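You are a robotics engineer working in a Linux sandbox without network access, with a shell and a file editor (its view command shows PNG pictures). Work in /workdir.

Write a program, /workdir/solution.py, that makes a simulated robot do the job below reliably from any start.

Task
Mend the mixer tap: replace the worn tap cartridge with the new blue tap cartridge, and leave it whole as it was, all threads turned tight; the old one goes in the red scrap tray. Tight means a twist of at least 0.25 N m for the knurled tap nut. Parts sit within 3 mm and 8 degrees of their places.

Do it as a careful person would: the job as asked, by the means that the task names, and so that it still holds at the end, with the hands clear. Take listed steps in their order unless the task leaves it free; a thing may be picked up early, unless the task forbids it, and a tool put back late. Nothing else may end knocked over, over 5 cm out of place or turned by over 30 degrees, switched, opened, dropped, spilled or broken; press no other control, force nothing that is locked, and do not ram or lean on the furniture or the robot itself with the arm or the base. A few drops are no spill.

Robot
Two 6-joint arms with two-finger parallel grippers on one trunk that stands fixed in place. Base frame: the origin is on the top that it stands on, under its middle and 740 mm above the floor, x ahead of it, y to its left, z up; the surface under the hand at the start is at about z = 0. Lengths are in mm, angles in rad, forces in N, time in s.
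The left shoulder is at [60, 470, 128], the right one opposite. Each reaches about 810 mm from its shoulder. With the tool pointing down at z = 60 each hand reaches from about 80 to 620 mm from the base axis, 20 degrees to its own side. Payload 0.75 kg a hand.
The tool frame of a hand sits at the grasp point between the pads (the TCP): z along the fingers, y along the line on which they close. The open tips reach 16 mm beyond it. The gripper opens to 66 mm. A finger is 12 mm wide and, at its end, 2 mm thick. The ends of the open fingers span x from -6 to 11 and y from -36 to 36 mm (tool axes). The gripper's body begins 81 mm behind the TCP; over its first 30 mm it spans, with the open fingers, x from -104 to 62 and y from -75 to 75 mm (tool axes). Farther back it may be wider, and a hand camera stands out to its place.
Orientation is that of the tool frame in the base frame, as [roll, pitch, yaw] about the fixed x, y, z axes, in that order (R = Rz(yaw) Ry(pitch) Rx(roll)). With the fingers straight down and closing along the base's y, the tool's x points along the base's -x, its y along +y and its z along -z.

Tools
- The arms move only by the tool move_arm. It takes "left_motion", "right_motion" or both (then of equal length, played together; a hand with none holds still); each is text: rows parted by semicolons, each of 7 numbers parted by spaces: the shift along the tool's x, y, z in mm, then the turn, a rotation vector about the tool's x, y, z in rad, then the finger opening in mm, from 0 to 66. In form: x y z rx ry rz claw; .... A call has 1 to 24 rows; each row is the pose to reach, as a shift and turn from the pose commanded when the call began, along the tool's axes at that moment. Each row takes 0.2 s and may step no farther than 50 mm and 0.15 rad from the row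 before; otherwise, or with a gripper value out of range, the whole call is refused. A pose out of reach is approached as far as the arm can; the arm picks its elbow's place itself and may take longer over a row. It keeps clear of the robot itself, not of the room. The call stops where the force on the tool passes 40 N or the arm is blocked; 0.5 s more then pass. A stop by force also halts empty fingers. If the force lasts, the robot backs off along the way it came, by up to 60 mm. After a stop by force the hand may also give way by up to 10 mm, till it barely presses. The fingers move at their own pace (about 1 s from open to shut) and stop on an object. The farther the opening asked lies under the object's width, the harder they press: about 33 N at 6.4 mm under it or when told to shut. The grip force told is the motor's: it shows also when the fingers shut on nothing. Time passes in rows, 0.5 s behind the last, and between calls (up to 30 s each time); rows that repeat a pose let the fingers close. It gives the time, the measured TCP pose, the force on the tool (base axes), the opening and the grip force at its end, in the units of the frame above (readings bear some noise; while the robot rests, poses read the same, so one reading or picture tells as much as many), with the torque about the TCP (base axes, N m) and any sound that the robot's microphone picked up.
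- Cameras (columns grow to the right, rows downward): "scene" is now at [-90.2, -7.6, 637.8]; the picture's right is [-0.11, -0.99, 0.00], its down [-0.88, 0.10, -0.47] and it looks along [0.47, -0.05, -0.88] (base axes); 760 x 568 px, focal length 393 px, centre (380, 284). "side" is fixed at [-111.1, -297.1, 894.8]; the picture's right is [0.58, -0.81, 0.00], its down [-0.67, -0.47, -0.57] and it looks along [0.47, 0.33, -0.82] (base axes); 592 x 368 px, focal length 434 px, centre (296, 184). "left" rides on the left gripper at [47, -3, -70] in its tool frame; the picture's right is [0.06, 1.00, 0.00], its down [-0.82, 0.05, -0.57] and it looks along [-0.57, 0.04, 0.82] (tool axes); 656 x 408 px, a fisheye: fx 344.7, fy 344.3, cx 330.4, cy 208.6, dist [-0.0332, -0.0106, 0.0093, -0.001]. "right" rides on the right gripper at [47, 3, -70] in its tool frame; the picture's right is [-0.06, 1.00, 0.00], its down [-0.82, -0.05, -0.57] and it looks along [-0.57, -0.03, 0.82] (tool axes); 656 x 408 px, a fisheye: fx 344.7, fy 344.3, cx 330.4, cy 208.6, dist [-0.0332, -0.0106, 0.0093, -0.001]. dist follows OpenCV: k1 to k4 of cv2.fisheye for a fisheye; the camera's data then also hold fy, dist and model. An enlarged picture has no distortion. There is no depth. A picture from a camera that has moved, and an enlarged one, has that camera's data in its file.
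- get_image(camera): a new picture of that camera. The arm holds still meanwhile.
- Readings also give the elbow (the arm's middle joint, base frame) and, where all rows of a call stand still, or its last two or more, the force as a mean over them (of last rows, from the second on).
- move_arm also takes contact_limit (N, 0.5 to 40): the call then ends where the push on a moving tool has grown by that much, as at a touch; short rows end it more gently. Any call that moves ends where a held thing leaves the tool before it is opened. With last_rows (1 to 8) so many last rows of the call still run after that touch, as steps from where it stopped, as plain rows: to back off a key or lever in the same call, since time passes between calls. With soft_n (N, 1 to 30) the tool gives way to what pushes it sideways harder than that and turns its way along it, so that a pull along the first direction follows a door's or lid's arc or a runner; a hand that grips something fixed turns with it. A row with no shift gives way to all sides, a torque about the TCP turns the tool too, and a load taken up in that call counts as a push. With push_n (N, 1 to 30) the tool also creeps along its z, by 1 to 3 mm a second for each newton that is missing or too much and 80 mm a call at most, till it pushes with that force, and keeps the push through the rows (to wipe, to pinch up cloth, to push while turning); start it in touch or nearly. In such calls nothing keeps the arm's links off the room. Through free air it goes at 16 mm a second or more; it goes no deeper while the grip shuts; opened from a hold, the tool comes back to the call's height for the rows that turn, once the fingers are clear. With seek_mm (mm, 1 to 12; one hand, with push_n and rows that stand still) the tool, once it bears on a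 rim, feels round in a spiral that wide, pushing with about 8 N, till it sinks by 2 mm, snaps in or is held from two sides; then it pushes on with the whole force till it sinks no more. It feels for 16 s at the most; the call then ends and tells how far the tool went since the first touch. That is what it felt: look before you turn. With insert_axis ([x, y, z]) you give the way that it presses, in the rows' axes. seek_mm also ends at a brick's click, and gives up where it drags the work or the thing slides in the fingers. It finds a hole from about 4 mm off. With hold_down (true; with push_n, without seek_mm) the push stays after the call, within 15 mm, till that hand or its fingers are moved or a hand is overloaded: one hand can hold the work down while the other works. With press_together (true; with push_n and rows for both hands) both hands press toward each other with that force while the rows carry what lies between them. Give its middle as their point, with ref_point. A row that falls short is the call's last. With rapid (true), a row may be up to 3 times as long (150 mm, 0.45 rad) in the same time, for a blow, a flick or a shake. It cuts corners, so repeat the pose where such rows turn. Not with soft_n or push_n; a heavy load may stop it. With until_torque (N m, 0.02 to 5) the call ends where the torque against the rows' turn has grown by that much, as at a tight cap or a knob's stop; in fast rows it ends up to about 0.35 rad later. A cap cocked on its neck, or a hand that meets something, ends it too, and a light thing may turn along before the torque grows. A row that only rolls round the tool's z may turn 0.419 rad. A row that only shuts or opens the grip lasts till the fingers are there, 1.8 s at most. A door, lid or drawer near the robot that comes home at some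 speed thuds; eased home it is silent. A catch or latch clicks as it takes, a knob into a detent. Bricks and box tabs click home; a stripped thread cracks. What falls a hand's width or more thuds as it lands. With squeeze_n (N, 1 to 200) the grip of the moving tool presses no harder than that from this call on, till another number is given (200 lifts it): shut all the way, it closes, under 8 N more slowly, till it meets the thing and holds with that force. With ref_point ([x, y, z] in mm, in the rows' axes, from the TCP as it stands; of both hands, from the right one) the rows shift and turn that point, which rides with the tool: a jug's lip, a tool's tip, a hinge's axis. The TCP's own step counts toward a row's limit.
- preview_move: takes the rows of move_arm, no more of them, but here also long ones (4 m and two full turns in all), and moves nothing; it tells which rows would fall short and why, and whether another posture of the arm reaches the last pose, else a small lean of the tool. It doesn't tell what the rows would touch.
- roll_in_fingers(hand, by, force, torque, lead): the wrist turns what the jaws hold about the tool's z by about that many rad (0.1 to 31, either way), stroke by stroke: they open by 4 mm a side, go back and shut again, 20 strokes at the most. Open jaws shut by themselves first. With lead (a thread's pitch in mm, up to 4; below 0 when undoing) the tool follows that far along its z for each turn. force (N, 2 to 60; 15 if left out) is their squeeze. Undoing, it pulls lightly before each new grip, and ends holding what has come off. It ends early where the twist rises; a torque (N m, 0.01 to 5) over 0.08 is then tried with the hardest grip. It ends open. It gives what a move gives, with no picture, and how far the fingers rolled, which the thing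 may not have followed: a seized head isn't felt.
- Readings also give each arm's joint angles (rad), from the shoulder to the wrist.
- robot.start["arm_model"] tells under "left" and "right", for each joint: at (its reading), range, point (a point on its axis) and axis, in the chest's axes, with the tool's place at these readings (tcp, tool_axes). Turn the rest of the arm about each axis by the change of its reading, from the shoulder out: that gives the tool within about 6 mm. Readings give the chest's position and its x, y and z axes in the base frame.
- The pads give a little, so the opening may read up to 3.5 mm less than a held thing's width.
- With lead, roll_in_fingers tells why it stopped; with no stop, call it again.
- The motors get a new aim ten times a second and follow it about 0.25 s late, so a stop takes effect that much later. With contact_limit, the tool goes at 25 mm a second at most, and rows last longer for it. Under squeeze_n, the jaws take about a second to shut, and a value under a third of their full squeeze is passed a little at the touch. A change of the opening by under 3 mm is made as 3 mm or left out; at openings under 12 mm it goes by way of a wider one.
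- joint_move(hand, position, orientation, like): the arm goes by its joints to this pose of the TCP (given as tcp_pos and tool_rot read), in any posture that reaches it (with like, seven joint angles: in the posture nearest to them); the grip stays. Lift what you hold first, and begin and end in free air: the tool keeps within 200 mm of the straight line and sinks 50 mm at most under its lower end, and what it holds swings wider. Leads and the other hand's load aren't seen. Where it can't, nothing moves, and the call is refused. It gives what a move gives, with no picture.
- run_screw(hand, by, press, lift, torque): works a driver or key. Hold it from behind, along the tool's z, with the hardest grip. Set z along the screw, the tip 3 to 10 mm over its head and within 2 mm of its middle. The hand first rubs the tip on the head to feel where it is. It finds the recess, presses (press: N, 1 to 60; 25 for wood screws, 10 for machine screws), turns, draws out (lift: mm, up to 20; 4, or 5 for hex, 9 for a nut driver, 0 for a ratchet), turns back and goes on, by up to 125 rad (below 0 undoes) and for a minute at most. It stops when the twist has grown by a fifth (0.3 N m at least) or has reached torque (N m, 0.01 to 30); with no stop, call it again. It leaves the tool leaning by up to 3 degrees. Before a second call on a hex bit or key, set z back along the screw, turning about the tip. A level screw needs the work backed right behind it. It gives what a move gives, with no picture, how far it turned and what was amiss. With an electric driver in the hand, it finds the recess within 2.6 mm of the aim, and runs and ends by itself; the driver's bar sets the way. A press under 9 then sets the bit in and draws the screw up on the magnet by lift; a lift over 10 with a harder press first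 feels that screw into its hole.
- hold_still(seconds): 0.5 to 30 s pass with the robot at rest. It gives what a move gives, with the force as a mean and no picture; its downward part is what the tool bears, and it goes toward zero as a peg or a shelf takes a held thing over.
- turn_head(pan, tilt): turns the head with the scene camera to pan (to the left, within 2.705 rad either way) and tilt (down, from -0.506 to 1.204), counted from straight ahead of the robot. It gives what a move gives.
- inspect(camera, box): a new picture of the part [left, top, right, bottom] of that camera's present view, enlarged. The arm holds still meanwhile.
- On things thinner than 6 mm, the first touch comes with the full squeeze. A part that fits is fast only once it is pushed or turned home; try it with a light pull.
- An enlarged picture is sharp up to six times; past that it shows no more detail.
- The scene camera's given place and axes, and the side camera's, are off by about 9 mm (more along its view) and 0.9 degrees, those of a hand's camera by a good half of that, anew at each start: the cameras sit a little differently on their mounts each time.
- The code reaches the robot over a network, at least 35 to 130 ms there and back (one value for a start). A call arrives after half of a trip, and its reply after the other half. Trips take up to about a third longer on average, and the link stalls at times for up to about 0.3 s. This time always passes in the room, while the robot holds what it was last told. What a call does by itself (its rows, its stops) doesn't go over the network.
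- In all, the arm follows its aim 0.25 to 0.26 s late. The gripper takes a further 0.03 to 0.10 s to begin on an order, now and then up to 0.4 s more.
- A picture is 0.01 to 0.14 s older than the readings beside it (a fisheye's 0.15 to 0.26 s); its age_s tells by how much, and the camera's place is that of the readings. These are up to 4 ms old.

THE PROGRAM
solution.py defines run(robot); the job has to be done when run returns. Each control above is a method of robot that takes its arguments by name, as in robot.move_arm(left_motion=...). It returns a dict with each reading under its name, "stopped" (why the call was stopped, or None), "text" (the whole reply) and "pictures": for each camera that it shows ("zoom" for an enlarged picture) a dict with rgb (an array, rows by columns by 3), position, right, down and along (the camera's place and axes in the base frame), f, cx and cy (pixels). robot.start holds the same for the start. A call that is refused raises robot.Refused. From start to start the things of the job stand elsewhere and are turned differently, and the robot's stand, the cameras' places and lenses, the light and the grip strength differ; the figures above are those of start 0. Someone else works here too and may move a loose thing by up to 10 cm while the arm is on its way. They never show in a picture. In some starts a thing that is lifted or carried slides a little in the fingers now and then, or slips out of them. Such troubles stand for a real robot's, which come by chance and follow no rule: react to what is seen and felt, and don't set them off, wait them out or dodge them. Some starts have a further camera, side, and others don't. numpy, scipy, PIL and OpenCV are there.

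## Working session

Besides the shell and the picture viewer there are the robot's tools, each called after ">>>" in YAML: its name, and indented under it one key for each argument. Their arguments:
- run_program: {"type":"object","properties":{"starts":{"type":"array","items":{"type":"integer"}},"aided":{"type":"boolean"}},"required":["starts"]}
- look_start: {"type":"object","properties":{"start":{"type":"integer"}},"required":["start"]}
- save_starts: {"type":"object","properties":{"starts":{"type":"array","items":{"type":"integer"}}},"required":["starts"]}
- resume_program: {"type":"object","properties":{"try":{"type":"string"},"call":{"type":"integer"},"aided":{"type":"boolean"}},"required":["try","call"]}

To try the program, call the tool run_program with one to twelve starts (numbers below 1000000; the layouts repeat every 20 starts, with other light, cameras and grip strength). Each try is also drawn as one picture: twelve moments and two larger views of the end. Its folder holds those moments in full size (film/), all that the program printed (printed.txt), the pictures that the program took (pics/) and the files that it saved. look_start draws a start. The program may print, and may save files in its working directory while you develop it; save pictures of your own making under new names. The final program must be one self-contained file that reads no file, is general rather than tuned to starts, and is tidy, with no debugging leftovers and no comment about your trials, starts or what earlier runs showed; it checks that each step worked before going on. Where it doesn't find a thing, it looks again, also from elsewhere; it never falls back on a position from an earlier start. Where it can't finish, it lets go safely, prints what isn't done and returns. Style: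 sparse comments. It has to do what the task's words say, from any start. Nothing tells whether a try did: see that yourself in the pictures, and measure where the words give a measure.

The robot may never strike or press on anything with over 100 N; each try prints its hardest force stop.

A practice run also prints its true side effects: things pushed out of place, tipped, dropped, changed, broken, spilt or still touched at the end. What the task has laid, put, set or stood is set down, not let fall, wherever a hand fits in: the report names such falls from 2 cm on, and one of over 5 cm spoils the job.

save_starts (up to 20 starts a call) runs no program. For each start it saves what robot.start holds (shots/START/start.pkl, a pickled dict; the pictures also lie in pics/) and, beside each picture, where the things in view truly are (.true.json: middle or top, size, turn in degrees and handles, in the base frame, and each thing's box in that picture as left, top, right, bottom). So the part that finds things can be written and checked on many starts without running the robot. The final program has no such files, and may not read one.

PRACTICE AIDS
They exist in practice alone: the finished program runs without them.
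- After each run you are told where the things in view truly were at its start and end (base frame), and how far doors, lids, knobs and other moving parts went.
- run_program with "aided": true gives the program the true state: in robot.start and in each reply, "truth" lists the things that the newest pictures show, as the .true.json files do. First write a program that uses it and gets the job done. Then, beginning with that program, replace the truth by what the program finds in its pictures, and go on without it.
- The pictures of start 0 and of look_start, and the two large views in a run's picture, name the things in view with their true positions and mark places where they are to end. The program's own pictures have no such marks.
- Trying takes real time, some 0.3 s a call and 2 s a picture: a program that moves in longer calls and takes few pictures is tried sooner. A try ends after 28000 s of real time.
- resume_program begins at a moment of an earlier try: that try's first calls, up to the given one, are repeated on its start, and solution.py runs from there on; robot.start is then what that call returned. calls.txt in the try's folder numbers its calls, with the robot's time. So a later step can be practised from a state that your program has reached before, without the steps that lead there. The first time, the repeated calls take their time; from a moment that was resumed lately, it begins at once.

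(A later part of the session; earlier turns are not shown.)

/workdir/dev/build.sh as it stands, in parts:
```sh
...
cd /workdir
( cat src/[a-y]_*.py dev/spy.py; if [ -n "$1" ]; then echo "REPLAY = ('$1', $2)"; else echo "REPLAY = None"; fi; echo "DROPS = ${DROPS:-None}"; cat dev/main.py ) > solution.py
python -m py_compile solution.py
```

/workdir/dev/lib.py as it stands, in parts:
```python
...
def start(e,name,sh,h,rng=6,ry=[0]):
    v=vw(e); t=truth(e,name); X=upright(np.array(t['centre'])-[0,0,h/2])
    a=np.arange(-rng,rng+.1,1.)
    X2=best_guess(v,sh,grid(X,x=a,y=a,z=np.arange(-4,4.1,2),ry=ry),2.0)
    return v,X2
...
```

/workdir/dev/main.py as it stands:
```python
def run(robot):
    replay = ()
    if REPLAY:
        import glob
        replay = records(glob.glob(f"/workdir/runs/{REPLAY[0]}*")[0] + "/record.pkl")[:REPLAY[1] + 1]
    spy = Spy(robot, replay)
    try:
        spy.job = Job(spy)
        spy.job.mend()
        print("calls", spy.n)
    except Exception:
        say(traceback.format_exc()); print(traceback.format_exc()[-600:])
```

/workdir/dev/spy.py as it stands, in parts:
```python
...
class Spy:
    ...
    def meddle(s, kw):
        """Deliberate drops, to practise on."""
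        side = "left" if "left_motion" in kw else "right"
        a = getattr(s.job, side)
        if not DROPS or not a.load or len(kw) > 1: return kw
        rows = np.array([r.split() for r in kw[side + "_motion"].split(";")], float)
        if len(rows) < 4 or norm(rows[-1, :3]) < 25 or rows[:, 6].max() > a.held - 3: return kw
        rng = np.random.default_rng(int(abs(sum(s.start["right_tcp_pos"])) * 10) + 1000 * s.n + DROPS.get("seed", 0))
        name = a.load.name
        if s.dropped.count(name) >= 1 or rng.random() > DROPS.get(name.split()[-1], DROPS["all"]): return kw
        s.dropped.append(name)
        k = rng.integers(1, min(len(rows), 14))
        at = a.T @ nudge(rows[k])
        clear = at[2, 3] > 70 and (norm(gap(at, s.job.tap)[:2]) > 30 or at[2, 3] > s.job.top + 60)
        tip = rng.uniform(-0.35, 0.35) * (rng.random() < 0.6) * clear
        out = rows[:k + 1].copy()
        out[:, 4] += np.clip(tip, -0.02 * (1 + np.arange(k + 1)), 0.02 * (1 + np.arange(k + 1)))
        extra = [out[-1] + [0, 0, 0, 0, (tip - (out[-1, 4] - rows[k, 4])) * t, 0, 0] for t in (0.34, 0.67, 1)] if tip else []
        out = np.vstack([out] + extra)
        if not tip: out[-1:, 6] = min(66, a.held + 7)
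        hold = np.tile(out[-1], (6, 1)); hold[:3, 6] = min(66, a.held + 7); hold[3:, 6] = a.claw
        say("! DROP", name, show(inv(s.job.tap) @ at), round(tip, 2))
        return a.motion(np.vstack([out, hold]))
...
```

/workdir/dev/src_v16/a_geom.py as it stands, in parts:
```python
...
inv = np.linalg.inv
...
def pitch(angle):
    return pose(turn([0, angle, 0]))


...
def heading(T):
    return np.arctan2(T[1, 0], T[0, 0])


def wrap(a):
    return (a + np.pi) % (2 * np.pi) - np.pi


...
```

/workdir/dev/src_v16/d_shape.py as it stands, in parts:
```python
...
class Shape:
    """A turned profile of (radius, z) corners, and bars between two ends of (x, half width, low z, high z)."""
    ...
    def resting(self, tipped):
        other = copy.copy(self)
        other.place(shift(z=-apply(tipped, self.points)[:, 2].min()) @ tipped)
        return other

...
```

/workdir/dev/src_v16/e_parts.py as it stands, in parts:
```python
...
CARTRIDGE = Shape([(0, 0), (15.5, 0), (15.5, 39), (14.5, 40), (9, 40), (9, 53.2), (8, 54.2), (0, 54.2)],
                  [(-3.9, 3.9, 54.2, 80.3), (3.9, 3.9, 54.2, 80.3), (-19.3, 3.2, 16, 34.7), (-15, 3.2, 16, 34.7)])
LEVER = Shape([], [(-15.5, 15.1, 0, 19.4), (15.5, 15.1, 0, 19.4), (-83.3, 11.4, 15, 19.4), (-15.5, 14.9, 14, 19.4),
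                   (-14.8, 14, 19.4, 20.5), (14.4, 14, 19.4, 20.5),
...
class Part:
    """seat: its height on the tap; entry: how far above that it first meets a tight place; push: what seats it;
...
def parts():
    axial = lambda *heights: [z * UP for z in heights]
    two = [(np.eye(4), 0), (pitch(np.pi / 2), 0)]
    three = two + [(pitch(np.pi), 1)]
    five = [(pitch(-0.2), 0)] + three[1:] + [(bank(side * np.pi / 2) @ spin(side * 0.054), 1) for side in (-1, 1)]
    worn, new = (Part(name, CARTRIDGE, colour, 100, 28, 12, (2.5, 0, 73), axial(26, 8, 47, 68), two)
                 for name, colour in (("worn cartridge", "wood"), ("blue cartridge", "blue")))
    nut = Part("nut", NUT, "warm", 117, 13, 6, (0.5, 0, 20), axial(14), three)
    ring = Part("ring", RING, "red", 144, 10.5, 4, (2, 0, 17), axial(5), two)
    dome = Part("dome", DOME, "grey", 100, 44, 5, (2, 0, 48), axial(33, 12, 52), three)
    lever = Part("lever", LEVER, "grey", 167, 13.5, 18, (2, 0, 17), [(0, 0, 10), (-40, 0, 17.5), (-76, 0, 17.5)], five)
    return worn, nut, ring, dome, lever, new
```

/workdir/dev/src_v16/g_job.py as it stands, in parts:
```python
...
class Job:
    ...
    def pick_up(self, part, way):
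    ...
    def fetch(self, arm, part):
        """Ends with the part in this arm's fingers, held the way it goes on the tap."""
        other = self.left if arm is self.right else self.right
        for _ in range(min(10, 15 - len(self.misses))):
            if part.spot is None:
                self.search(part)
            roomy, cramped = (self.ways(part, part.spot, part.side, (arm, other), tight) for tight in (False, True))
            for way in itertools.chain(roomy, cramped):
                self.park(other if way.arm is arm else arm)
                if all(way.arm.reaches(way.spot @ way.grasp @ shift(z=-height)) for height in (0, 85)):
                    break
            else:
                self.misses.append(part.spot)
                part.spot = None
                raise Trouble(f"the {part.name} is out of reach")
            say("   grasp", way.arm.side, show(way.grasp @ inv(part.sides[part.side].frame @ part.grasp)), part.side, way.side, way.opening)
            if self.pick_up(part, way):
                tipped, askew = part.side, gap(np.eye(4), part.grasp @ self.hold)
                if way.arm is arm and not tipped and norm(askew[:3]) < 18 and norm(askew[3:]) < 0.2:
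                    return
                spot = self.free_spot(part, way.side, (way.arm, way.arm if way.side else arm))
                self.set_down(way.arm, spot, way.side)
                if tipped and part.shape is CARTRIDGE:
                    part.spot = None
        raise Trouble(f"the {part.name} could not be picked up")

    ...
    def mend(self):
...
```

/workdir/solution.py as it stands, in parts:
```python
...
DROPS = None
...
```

View /tmp/s.png

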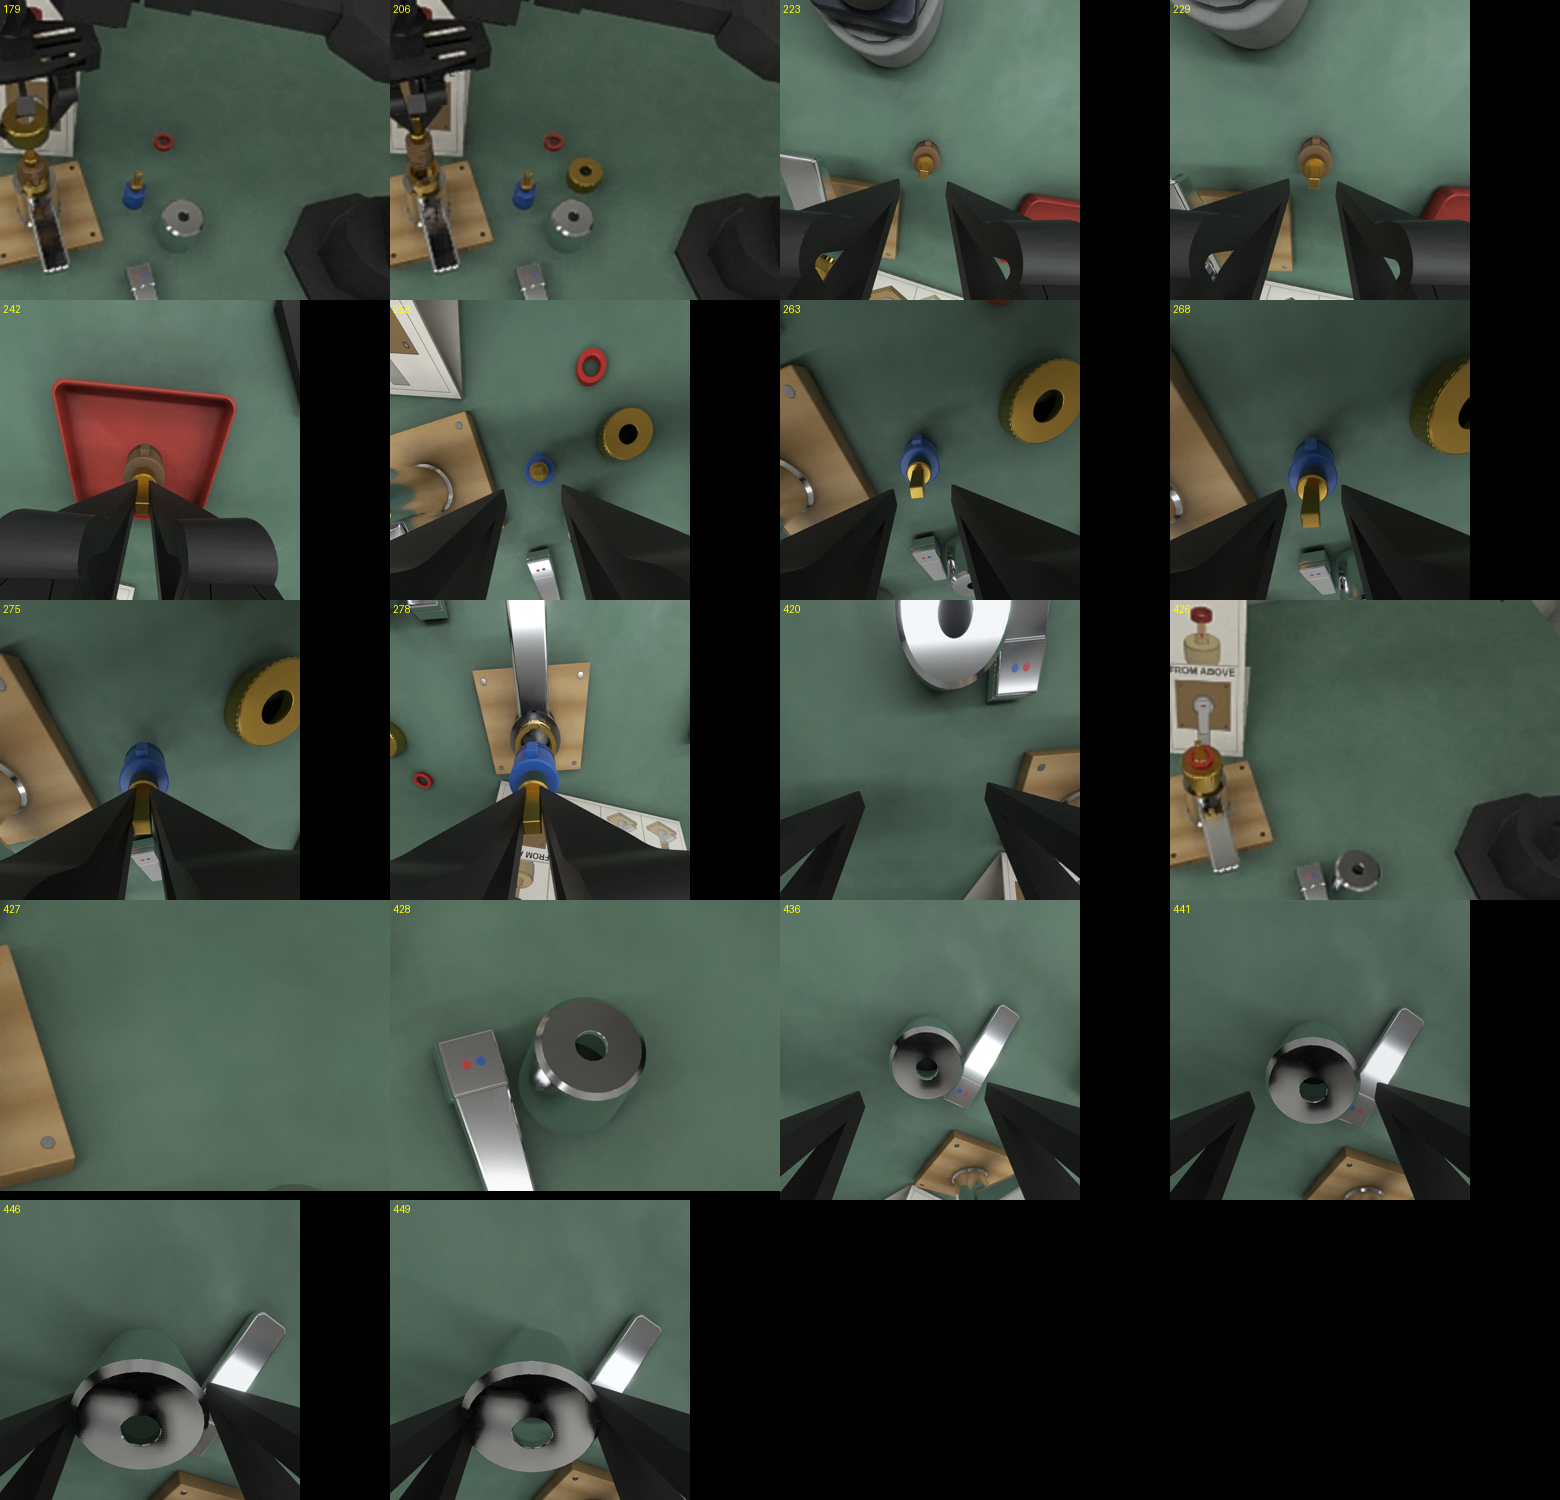

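```bash
cd /workdir && python - <<'E'
def rep(p,old,new):
    s=open(p).read(); assert s.count(old)==1,(p,old); open(p,'w').write(s.replace(old,new))
rep('src/e_parts.py','''LEVER = Shape([], [(-15.5''','''ROLLED_CARTRIDGE = Shape([*CARTRIDGE.profile[:-1], (4.8, 54.2), (4.8, 80.3), (0, 80.3)])
LEVER = Shape([], [(-15.5''')
rep('src/e_parts.py','''    nut = Part("nut",''','''    worn.sides[1] = new.sides[1] = ROLLED_CARTRIDGE.resting(pitch(np.pi / 2))
    nut = Part("nut",''')
rep('src/g_job.py','''        for _ in range(min(10, 15 - len(self.misses))):''','''        for attempt in range(min(10, 15 - len(self.misses))):''')
rep('src/g_job.py','''            if self.pick_up(part, way):
                tipped, askew''','''            spun = inv(way.spot) @ part.spot
            if self.pick_up(part, way):
                if attempt < 3 and not part.side and part is not self.nut:
                    self.hold = self.hold @ spun
                tipped, askew''')
rep('dev/spy.py','''        tip = rng.uniform(-0.35, 0.35) * (rng.random() < 0.6) * clear
''','''        tip = rng.uniform(-0.35, 0.35) * (rng.random() < 0.6) * clear
        if "cartridge" in name and DROPS.get("tip"): tip = rng.choice([-1, 1]) * DROPS["tip"] * clear
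''')
rep('dev/main.py','''        spy.job.mend()
''','''        if DROPS and DROPS.get("spun"):
            job, fetch, seen = spy.job, spy.job.fetch, set()
            def forced(arm, part):
                if part.name in ("ring", "dome") and part.name not in seen and part.spot is not None:
                    seen.add(part.name)
                    n = (int(abs(sum(spy.start["right_tcp_pos"])) * 10) + len(part.name)) % 3
                    ways = job.ways
                    def once(p, spot, *a):
                        for w in ways(p, spot, *a):
                            if job.fetched or abs(wrap(heading(w.spot) - heading(spot))) > 0.3 + 0.52 * n:
                                job.fetched = True
                                yield w
                    job.ways, job.fetched = once, False
                    try: return fetch(arm, part)
                    finally: del job.ways
                return fetch(arm, part)
            job.fetch = forced
        spy.job.mend()
''')
E
DROPS='{"all":0,"cartridge":0.4,"tip":0.45,"spun":1}' bash dev/build.sh; rm -f runs/038_*/record.pkl runs/043_*/record.pkl runs/052_*/record.pkl
```

```text
(no output)
```

>>> run_program:
  starts: [140,141,142,143,144,145,146,147]
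  aided: true

```text
start 140: the program ran to its end; ended at 820 s after 679 calls; force stops 0; side effects: none; picture: runs/056_start140/film.png
truly, at the start (base frame, mm): blue tap cartridge middle [213.0, -172.0, 40.0], turned -172.0 degrees; chrome dome middle [350.0, -150.0, 131.0], turned -90.0 degrees; mixer lever middle [316.0, -150.0, 178.0], turned -90.0 degrees; red scrap tray top [320.0, 180.0, 4.0], turned -90.0 degrees; red scrap tray middle [320.0, 180.0, 13.0], turned -90.0 degrees
truly, at the end (base frame, mm): blue tap cartridge middle [348.0, -150.0, 140.0], turned -90.0 degrees; chrome dome middle [350.0, -151.0, 131.0], turned -90.0 degrees; mixer lever middle [316.0, -150.0, 178.0], turned -90.0 degrees; worn tap cartridge middle [310.0, 196.0, 44.0], turned 90.0 degrees; red scrap tray top [320.0, 180.0, 4.0], turned -90.0 degrees; red scrap tray middle [320.0, 180.0, 13.0], turned -90.0 degrees
The tap is mended and the worn cartridge is in the tray.
calls 679

start 141: the program ran to its end; ended at 629 s after 524 calls; force stops 0; side effects: none; picture: runs/056_start141/film.png
truly, at the start (base frame, mm): blue tap cartridge middle [260.0, -246.0, 40.0], turned 42.0 degrees; chrome dome middle [300.0, -100.0, 131.0], turned -90.0 degrees; mixer lever middle [265.0, -100.0, 178.0], turned -90.0 degrees; red scrap tray top [270.0, 230.0, 4.0], turned -90.0 degrees; mixer tap leaflet middle [497.0, 7.0, 133.0], turned -94.0 degrees; red scrap tray middle [270.0, 230.0, 13.0], turned -90.0 degrees
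truly, at the end (base frame, mm): blue tap cartridge middle [298.0, -100.0, 140.0], turned -89.0 degrees; chrome dome middle [299.0, -101.0, 131.0], turned -90.0 degrees; mixer lever middle [265.0, -100.0, 178.0], turned -90.0 degrees; worn tap cartridge middle [258.0, 240.0, 44.0], turned 91.0 degrees; red scrap tray top [270.0, 230.0, 4.0], turned -90.0 degrees; red scrap tray middle [270.0, 230.0, 13.0], turned -90.0 degrees
The tap is mended and the worn cartridge is in the tray.
calls 524

start 142: the program ran to its end; ended at 777 s after 682 calls; force stops 0; side effects: none; picture: runs/056_start142/film.png
truly, at the start (base frame, mm): blue tap cartridge middle [174.0, -222.0, 40.0], turned 169.0 degrees; chrome dome middle [200.0, -100.0, 131.0], turned -90.0 degrees; mixer lever middle [166.0, -100.0, 178.0], turned -90.0 degrees; red scrap tray top [170.0, 230.0, 4.0], turned -90.0 degrees; red scrap tray middle [170.0, 230.0, 13.0], turned -90.0 degrees; mixer tap leaflet middle [433.0, -46.0, 133.0], turned -93.0 degrees
truly, at the end (base frame, mm): blue tap cartridge middle [198.0, -100.0, 140.0], turned -89.0 degrees; chrome dome middle [200.0, -99.0, 131.0], turned -88.0 degrees; mixer lever middle [166.0, -100.0, 178.0], turned -91.0 degrees; worn tap cartridge middle [155.0, 241.0, 44.0], turned -90.0 degrees; red scrap tray top [170.0, 230.0, 4.0], turned -90.0 degrees; red scrap tray middle [170.0, 230.0, 13.0], turned -90.0 degrees; mixer tap leaflet middle [433.0, -46.0, 133.0], turned -93.0 degrees
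The tap is mended and the worn cartridge is in the tray.
calls 682

start 143: the program ran to its end; ended at 686 s after 396 calls; force stops 0; side effects: none; picture: runs/056_start143/film.png
truly, at the start (base frame, mm): blue tap cartridge middle [104.0, -254.0, 40.0], turned -64.0 degrees; chrome dome middle [250.0, -50.0, 131.0], turned -90.0 degrees; mixer lever middle [215.0, -50.0, 178.0], turned -90.0 degrees; red scrap tray top [220.0, 280.0, 4.0], turned -90.0 degrees; mixer tap leaflet middle [470.0, -128.0, 133.0], turned -103.0 degrees; red scrap tray middle [220.0, 280.0, 13.0], turned -90.0 degrees
truly, at the end (base frame, mm): blue tap cartridge middle [145.0, -162.0, 16.0], turned 109.0 degrees; knurled tap nut middle [217.0, -311.0, 14.0], turned -169.0 degrees; hot limit ring middle [342.0, -473.0, 5.0], turned -89.0 degrees; chrome dome middle [189.0, -205.0, 31.0], turned -90.0 degrees; mixer lever middle [77.0, -151.0, 7.0], turned -84.0 degrees; worn tap cartridge middle [209.0, 295.0, 44.0], turned -91.0 degrees; red scrap tray top [220.0, 280.0, 4.0], turned -90.0 degrees; red scrap tray middle [220.0, 280.0, 13.0], turned -90.0 degrees; mixer tap leaflet middle [470.0, -128.0, 133.0], turned -103.0 degrees
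Stopped: the blue cartridge is out of reach. Not done: fit the blue cartridge; fit the nut; fit the ring; fit the dome; fit the lever
calls 396

start 144: the program ran to its end; ended at 988 s after 815 calls; force stops 0; side effects: none; picture: runs/056_start144/film.png
truly, at the start (base frame, mm): blue tap cartridge middle [119.0, -328.0, 40.0], turned -171.0 degrees; chrome dome middle [250.0, -50.0, 131.0], turned -90.0 degrees; mixer lever middle [216.0, -50.0, 178.0], turned -90.0 degrees; red scrap tray top [220.0, 280.0, 4.0], turned -90.0 degrees; mixer tap leaflet middle [470.0, 3.0, 133.0], turned -88.0 degrees; red scrap tray middle [220.0, 280.0, 13.0], turned -90.0 degrees
truly, at the end (base frame, mm): blue tap cartridge middle [248.0, -50.0, 140.0], turned -90.0 degrees; chrome dome middle [250.0, -51.0, 131.0], turned -90.0 degrees; mixer lever middle [216.0, -50.0, 178.0], turned -91.0 degrees; worn tap cartridge middle [208.0, 288.0, 44.0], turned -91.0 degrees; red scrap tray top [220.0, 280.0, 4.0], turned -90.0 degrees; red scrap tray middle [220.0, 280.0, 13.0], turned -90.0 degrees
The tap is mended and the worn cartridge is in the tray.
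calls 815

start 145: the program ran to its end; ended at 658 s after 577 calls; force stops 0; side effects: none; picture: runs/056_start145/film.png
truly, at the start (base frame, mm): blue tap cartridge middle [127.0, -115.0, 40.0], turned 137.0 degrees; chrome dome middle [250.0, -150.0, 131.0], turned -90.0 degrees; mixer lever middle [215.0, -150.0, 178.0], turned -90.0 degrees; red scrap tray top [220.0, 180.0, 4.0], turned -90.0 degrees; mixer tap leaflet middle [474.0, -280.0, 133.0], turned -100.0 degrees
truly, at the end (base frame, mm): blue tap cartridge middle [248.0, -150.0, 140.0], turned -89.0 degrees; chrome dome middle [250.0, -149.0, 131.0], turned -90.0 degrees; mixer lever middle [216.0, -150.0, 178.0], turned -90.0 degrees; worn tap cartridge middle [212.0, 195.0, 44.0], turned -90.0 degrees; red scrap tray top [220.0, 180.0, 4.0], turned -90.0 degrees; mixer tap leaflet middle [474.0, -280.0, 133.0], turned -100.0 degrees; red scrap tray middle [220.0, 180.0, 13.0], turned -90.0 degrees
The tap is mended and the worn cartridge is in the tray.
calls 577

start 146: the program ran to its end; ended at 929 s after 453 calls; force stops 1, the hardest at 40 N; side effects: none; picture: runs/056_start146/film.png
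truly, at the start (base frame, mm): blue tap cartridge middle [178.0, -224.0, 40.0], turned -26.0 degrees; chrome dome middle [200.0, -100.0, 131.0], turned -90.0 degrees; mixer lever middle [166.0, -100.0, 178.0], turned -90.0 degrees; red scrap tray top [170.0, 230.0, 4.0], turned -90.0 degrees; mixer tap leaflet middle [428.0, -59.0, 133.0], turned -83.0 degrees; red scrap tray middle [170.0, 230.0, 13.0], turned -90.0 degrees
truly, at the end (base frame, mm): blue tap cartridge middle [178.0, -224.0, 40.0], turned -26.0 degrees; knurled tap nut middle [319.0, -420.0, 14.0], turned -179.0 degrees; hot limit ring middle [111.0, -254.0, 5.0], turned -83.0 degrees; chrome dome middle [220.0, -322.0, 31.0], turned -89.0 degrees; mixer lever middle [44.0, -203.0, 7.0], turned -89.0 degrees; worn tap cartridge middle [198.0, -100.0, 140.0], turned -89.0 degrees; red scrap tray top [170.0, 230.0, 4.0], turned -90.0 degrees; red scrap tray middle [170.0, 230.0, 13.0], turned -90.0 degrees; mixer tap leaflet middle [428.0, -59.0, 133.0], turned -83.0 degrees
Stopped: the worn cartridge was not found. Not done: put the worn cartridge in the tray; fit the blue cartridge; fit the nut; fit the ring; fit the dome; fit the lever
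calls 453

start 147: the program ran to its end; ended at 825 s after 680 calls; force stops 0; side effects: none; picture: runs/056_start147/film.png
truly, at the start (base frame, mm): blue tap cartridge middle [55.0, -275.0, 40.0], turned -77.0 degrees; chrome dome middle [200.0, -100.0, 131.0], turned -90.0 degrees; mixer lever middle [166.0, -100.0, 178.0], turned -90.0 degrees; red scrap tray top [170.0, 230.0, 4.0], turned -90.0 degrees; red scrap tray middle [170.0, 230.0, 13.0], turned -90.0 degrees
truly, at the end (base frame, mm): blue tap cartridge middle [198.0, -99.0, 140.0], turned -91.0 degrees; chrome dome middle [200.0, -101.0, 131.0], turned -90.0 degrees; mixer lever middle [166.0, -100.0, 178.0], turned -90.0 degrees; worn tap cartridge middle [159.0, 232.0, 44.0], turned 0.0 degrees; red scrap tray top [170.0, 230.0, 4.0], turned -90.0 degrees; red scrap tray middle [170.0, 230.0, 13.0], turned -90.0 degrees
The tap is mended and the worn cartridge is in the tray.
calls 680
```

```bash
cd /workdir; for s in 140 141 142 143 144 145 146 147; do echo == $s; grep  "^!\|grasp\|SEATED ring\|stopped.*limit" runs/056_start$s/log.txt | grep -v stuck | cut -c1-170; done
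```

```text
== 140
   grasp left [0.0 0.0 0.0 | 0.0 0.0 0.0] 0 0 30
! DROP worn cartridge [-207.0 165.7 102.4 | 0.6 -0.2 -178.8] 0.45
! RECOVER worn cartridge the worn cartridge slipped out of the fingers [-75.2 -264.1 293.6 | -1.2 2.4 179.3]
   grasp left [21.5 -0.0 4.0 | -16.9 0.0 180.0] 0 0 30
   grasp left [0.0 0.0 0.0 | 0.0 0.0 0.0] 0 0 30
   grasp right [0.0 0.0 0.0 | 0.0 0.0 -90.0] 0 0 30
   grasp right [-0.0 21.5 4.0 | 0.0 -16.9 -90.0] 0 0 30
! DROP blue cartridge [-86.3 -83.4 167.6 | 8.7 -1.0 -64.2] -0.45
! RECOVER blue cartridge the blue cartridge slipped out of the fingers [-94.0 -91.8 162.8 | -14.3 11.2 -64.5]
   grasp right [0.0 0.0 0.0 | 0.0 0.0 0.0] 0 0 30
   grasp right [0.0 0.0 0.0 | 0.0 0.0 0.0] 0 0 30
   grasp right [0.0 0.0 0.0 | 0.0 0.0 0.0] 0 0 65.0
   grasp right [0.0 0.0 0.0 | 0.0 0.0 0.0] 0 0 45.0
   grasp right [0.0 0.0 0.0 | 0.0 0.0 0.0] 0 0 45.0
   SEATED ring [1.0 0.4 -0.7 | -0.3 -0.1 -0.0] 0.71 TRUE c=0 1 148 foot=144 yaw=1 tilt=0
   grasp right [0.0 0.0 0.0 | 0.0 0.0 0.0] 0 0 66
   grasp right [0.0 0.0 0.0 | 0.0 0.0 0.0] 0 0 66
   grasp right [0.0 0.0 0.0 | -0.0 0.0 0.0] 0 0 46.0
== 141
! DROP worn cartridge [-68.1 57.1 199.9 | 0.4 -1.5 -179.6] 0.45
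! RECOVER worn cartridge the worn cartridge slipped out of the fingers [-73.2 61.8 205.2 | -24.0 0.5 179.5]
   grasp left [0.0 0.0 0.0 | 0.0 0.0 0.0] 0 0 30
   grasp right [0.0 0.0 0.0 | 0.0 0.0 0.0] 0 0 30
   grasp right [0.0 0.0 0.0 | 0.0 0.0 0.0] 0 0 65.0
   grasp right [0.0 0.0 0.0 | 0.0 0.0 0.0] 0 0 45.0
   grasp right [0.0 0.0 0.0 | 0.0 0.0 0.0] 0 0 45.0
   SEATED ring [0.8 1.0 -1.6 | -0.2 -0.1 -0.0] 0.68 TRUE c=0 1 148 foot=144 yaw=0 tilt=0
   grasp right [0.0 0.0 0.0 | 0.0 0.0 0.0] 0 0 66
   grasp right [0.0 0.0 0.0 | 0.0 0.0 0.0] 0 0 66
   grasp right [0.0 0.0 0.0 | -0.0 0.0 0.0] 0 0 46.0
== 142
   grasp left [0.0 0.0 0.0 | 0.0 0.0 0.0] 0 0 30
! DROP worn cartridge [-51.6 225.7 134.0 | -0.0 1.3 -179.3] 0.45
! RECOVER worn cartridge the worn cartridge slipped out of the fingers [85.7 -309.3 300.5 | -0.6 2.0 -179.1]
   grasp left [0.0 0.0 0.0 | 0.0 0.0 0.0] 0 0 30
   grasp right [0.0 0.0 0.0 | 0.0 0.0 0.0] 0 0 30
   grasp right [0.0 0.0 0.0 | 0.0 0.0 0.0] 0 0 65.0
   grasp right [0.0 0.0 0.0 | 0.0 0.0 0.0] 0 0 45.0
   grasp right [0.0 0.0 0.0 | 0.0 0.0 0.0] 0 0 45.0
   grasp right [0.0 0.0 0.0 | 0.0 0.0 0.0] 0 0 45.0
! RECOVER ring the ring slipped out of the fingers [22.4 -179.4 55.0 | 0.7 0.7 149.8]
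   grasp right [0.0 0.0 0.0 | 0.0 0.0 0.0] 0 0 45.0
   grasp right [0.0 0.0 0.0 | 0.0 0.0 0.0] 0 0 45.0
   SEATED ring [0.7 0.4 -0.5 | -0.2 -0.1 -0.0] 0.74 TRUE c=0 0 148 foot=144 yaw=0 tilt=0
   grasp right [0.0 0.0 0.0 | 0.0 0.0 0.0] 0 0 66
   grasp right [0.0 0.0 0.0 | 0.0 0.0 0.0] 0 0 66
   grasp right [0.0 0.0 0.0 | -0.0 0.0 0.0] 0 0 46.0
== 143
! RECOVER ring the ring slipped out of the fingers [-39.8 -245.9 46.8 | 0.5 2.0 -179.8]
   grasp right [0.0 0.0 0.0 | 0.0 0.0 0.0] 0 0 45.0
   grasp left [0.0 0.0 0.0 | 0.0 0.0 0.0] 0 0 30
   grasp right [0.0 0.0 0.0 | 0.0 0.0 0.0] 0 0 30
! DROP blue cartridge [-39.6 -69.6 201.8 | 0.3 -0.8 -172.0] 0.45
! RECOVER blue cartridge the blue cartridge slipped out of the fingers [-45.8 -69.2 222.5 | -24.0 -6.4 -171.4]
! RECOVER blue cartridge the blue cartridge is out of reach [40.1 -366.9 293.3 | -0.6 0.3 179.9]
! RECOVER blue cartridge the blue cartridge is out of reach [38.1 -366.0 291.1 | -0.9 1.0 179.7]
! RECOVER blue cartridge the blue cartridge is out of reach [41.0 -364.3 295.8 | -0.8 0.7 -179.9]
! RECOVER blue cartridge the blue cartridge is out of reach [40.2 -362.9 293.4 | -0.4 1.0 179.8]
! RECOVER blue cartridge the blue cartridge is out of reach [39.3 -365.0 293.7 | -0.6 0.3 179.8]
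== 144
! DROP worn cartridge [-86.2 86.9 157.6 | 0.4 0.2 -179.4] -0.45
! RECOVER worn cartridge the worn cartridge slipped out of the fingers [-89.5 83.4 147.4 | 24.6 -0.1 -178.3]
   grasp left [42.5 0.0 -48.5 | -57.3 0.0 0.0] 1 1 46.0
   grasp left [-28.6 -0.0 -21.7 | 43.1 0.0 -0.0] 1 0 46.0
   grasp left [0.0 0.0 0.0 | 0.0 0.0 0.0] 0 0 30
   grasp right [-21.5 0.0 4.0 | 16.9 0.0 0.0] 0 0 30
! DROP blue cartridge [-130.2 -277.1 81.4 | 2.5 -16.5 -82.3] 0.45
! RECOVER blue cartridge the blue cartridge slipped out of the fingers [-131.8 -281.5 76.6 | 5.6 -38.9 -82.5]
   grasp right [0.0 50.4 17.9 | -0.0 -39.1 90.0] 0 0 30
   grasp right [-0.0 42.9 -15.5 | 0.0 -39.1 -90.0] 0 0 48.0
   grasp right [-42.9 0.0 -15.5 | 39.1 0.0 0.0] 0 0 46.0
   grasp right [-30.3 30.3 -15.5 | 27.6 -27.6 -45.0] 0 0 46.0
   grasp right [0.0 0.0 0.0 | 0.0 0.0 0.0] 0 0 30
   grasp right [0.0 0.0 0.0 | 0.0 0.0 0.0] 0 0 30
   grasp right [0.0 0.0 0.0 | 0.0 0.0 0.0] 0 0 65.0
   grasp right [0.0 0.0 0.0 | 0.0 0.0 0.0] 0 0 45.0
   grasp right [0.0 0.0 0.0 | 0.0 0.0 0.0] 0 0 45.0
   grasp right [0.0 0.0 0.0 | 0.0 0.0 0.0] 0 0 45.0
   SEATED ring [0.2 -0.3 0.0 | -0.2 0.1 0.0] 0.74 TRUE c=0 0 148 foot=144 yaw=-1 tilt=0
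   grasp right [0.0 0.0 0.0 | 0.0 0.0 0.0] 0 0 66
   grasp right [0.0 0.0 0.0 | 0.0 0.0 0.0] 0 0 66
   grasp right [0.0 0.0 0.0 | -0.0 0.0 0.0] 0 0 46.0
== 145
   grasp left [0.0 0.0 0.0 | 0.0 0.0 0.0] 0 0 30
   grasp right [0.0 0.0 0.0 | 0.0 0.0 90.0] 0 0 30
! DROP blue cartridge [-55.7 -124.7 164.0 | -1.1 -0.4 -176.5] 0.45
! RECOVER blue cartridge the blue cartridge slipped out of the fingers [-66.1 -132.5 160.3 | -24.1 8.6 -173.9]
   grasp right [0.0 0.0 0.0 | 0.0 0.0 0.0] 0 0 30
   grasp right [0.0 0.0 0.0 | 0.0 0.0 0.0] 0 0 30
   grasp right [0.0 0.0 0.0 | 0.0 0.0 0.0] 0 0 65.0
   grasp right [0.0 0.0 0.0 | 0.0 0.0 0.0] 0 0 45.0
! travel  0.0 rad)
   grasp right [0.0 0.0 0.0 | 0.0 0.0 0.0] 0 0 45.0
   SEATED ring [1.2 0.5 -0.4 | -0.3 -0.0 -0.0] 0.77 TRUE c=1 1 148 foot=144 yaw=0 tilt=0
   grasp right [0.0 0.0 0.0 | 0.0 0.0 0.0] 0 0 66
   grasp right [0.0 0.0 0.0 | 0.0 0.0 0.0] 0 0 66
   grasp right [0.0 0.0 0.0 | -0.0 0.0 0.0] 0 0 46.0
== 146
  #110 t=126.2 r 2 [ 0.  0.  0.  0.  0.  0. 19.]  p=[200.3, -103.2, 162.8] w=34.7 g=0.0 F=[1.3, 0.8, 1.0] T=[-0.13, 0.01, 0.05] stopped in row 1 (right hand): the force o
! RECOVER ring the ring slipped out of the fingers [1.6 2.3 190.2 | -0.1 -0.2 179.4]
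   SEATED ring [0.7 -0.1 0.0 | -0.4 -0.1 -0.0] 0.76 TRUE c=0 0 148 foot=144 yaw=7 tilt=0
! RECOVER worn cartridge the worn cartridge was not gripped [2.5 1.2 174.0 | 0.2 0.6 179.8]
! RECOVER worn cartridge the worn cartridge was not gripped [1.4 1.7 172.6 | 0.2 0.3 -179.6]
! RECOVER worn cartridge the worn cartridge was not gripped [2.1 1.8 172.4 | 0.0 0.3 -179.6]
! RECOVER worn cartridge the worn cartridge was not gripped [2.4 1.5 174.3 | -0.0 0.1 -179.6]
! RECOVER worn cartridge the worn cartridge was not found [72.8 -238.3 265.0 | 0.6 0.5 -179.5]
   grasp left [42.7 0.0 -40.8 | -54.7 0.0 180.0] 1 1 46.0
! RECOVER worn cartridge the worn cartridge was not found [72.4 -239.9 265.5 | 0.7 0.4 -179.8]
== 147
! DROP worn cartridge [-34.6 86.8 205.4 | 0.4 -0.2 -179.9] 0.45
! RECOVER worn cartridge the worn cartridge slipped out of the fingers [-34.7 85.1 214.6 | -23.8 0.4 -179.2]
   grasp left [42.5 0.0 -48.5 | -57.3 0.0 0.0] 1 1 46.0
   grasp left [-31.4 -0.0 -17.3 | 39.9 0.0 -0.0] 1 0 46.0
   grasp left [-21.5 0.0 4.0 | 16.9 0.0 0.0] 0 0 30
   grasp left [0.0 0.0 0.0 | 0.0 0.0 0.0] 0 0 30
   grasp right [0.0 0.0 0.0 | 0.0 0.0 0.0] 0 0 30
! DROP blue cartridge [-138.6 -175.6 91.5 | 0.8 -0.4 -167.4] -0.45
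! RECOVER blue cartridge the blue cartridge slipped out of the fingers [-139.2 -182.3 85.9 | 24.1 3.9 -166.7]
   grasp right [0.0 0.0 0.0 | 0.0 0.0 0.0] 0 0 30
   grasp right [0.0 0.0 0.0 | 0.0 0.0 0.0] 0 0 65.0
   grasp right [0.0 0.0 0.0 | 0.0 0.0 0.0] 0 0 45.0
   grasp right [0.0 0.0 0.0 | 0.0 0.0 0.0] 0 0 45.0
   SEATED ring [-0.0 0.2 -1.2 | -0.1 0.0 0.0] 0.73 TRUE c=-1 0 148 foot=144 yaw=1 tilt=0
   grasp right [0.0 0.0 0.0 | 0.0 0.0 0.0] 0 0 66
   grasp right [0.0 0.0 0.0 | 0.0 0.0 0.0] 0 0 66
   grasp right [0.0 0.0 0.0 | -0.0 0.0 0.0] 0 0 46.0
```

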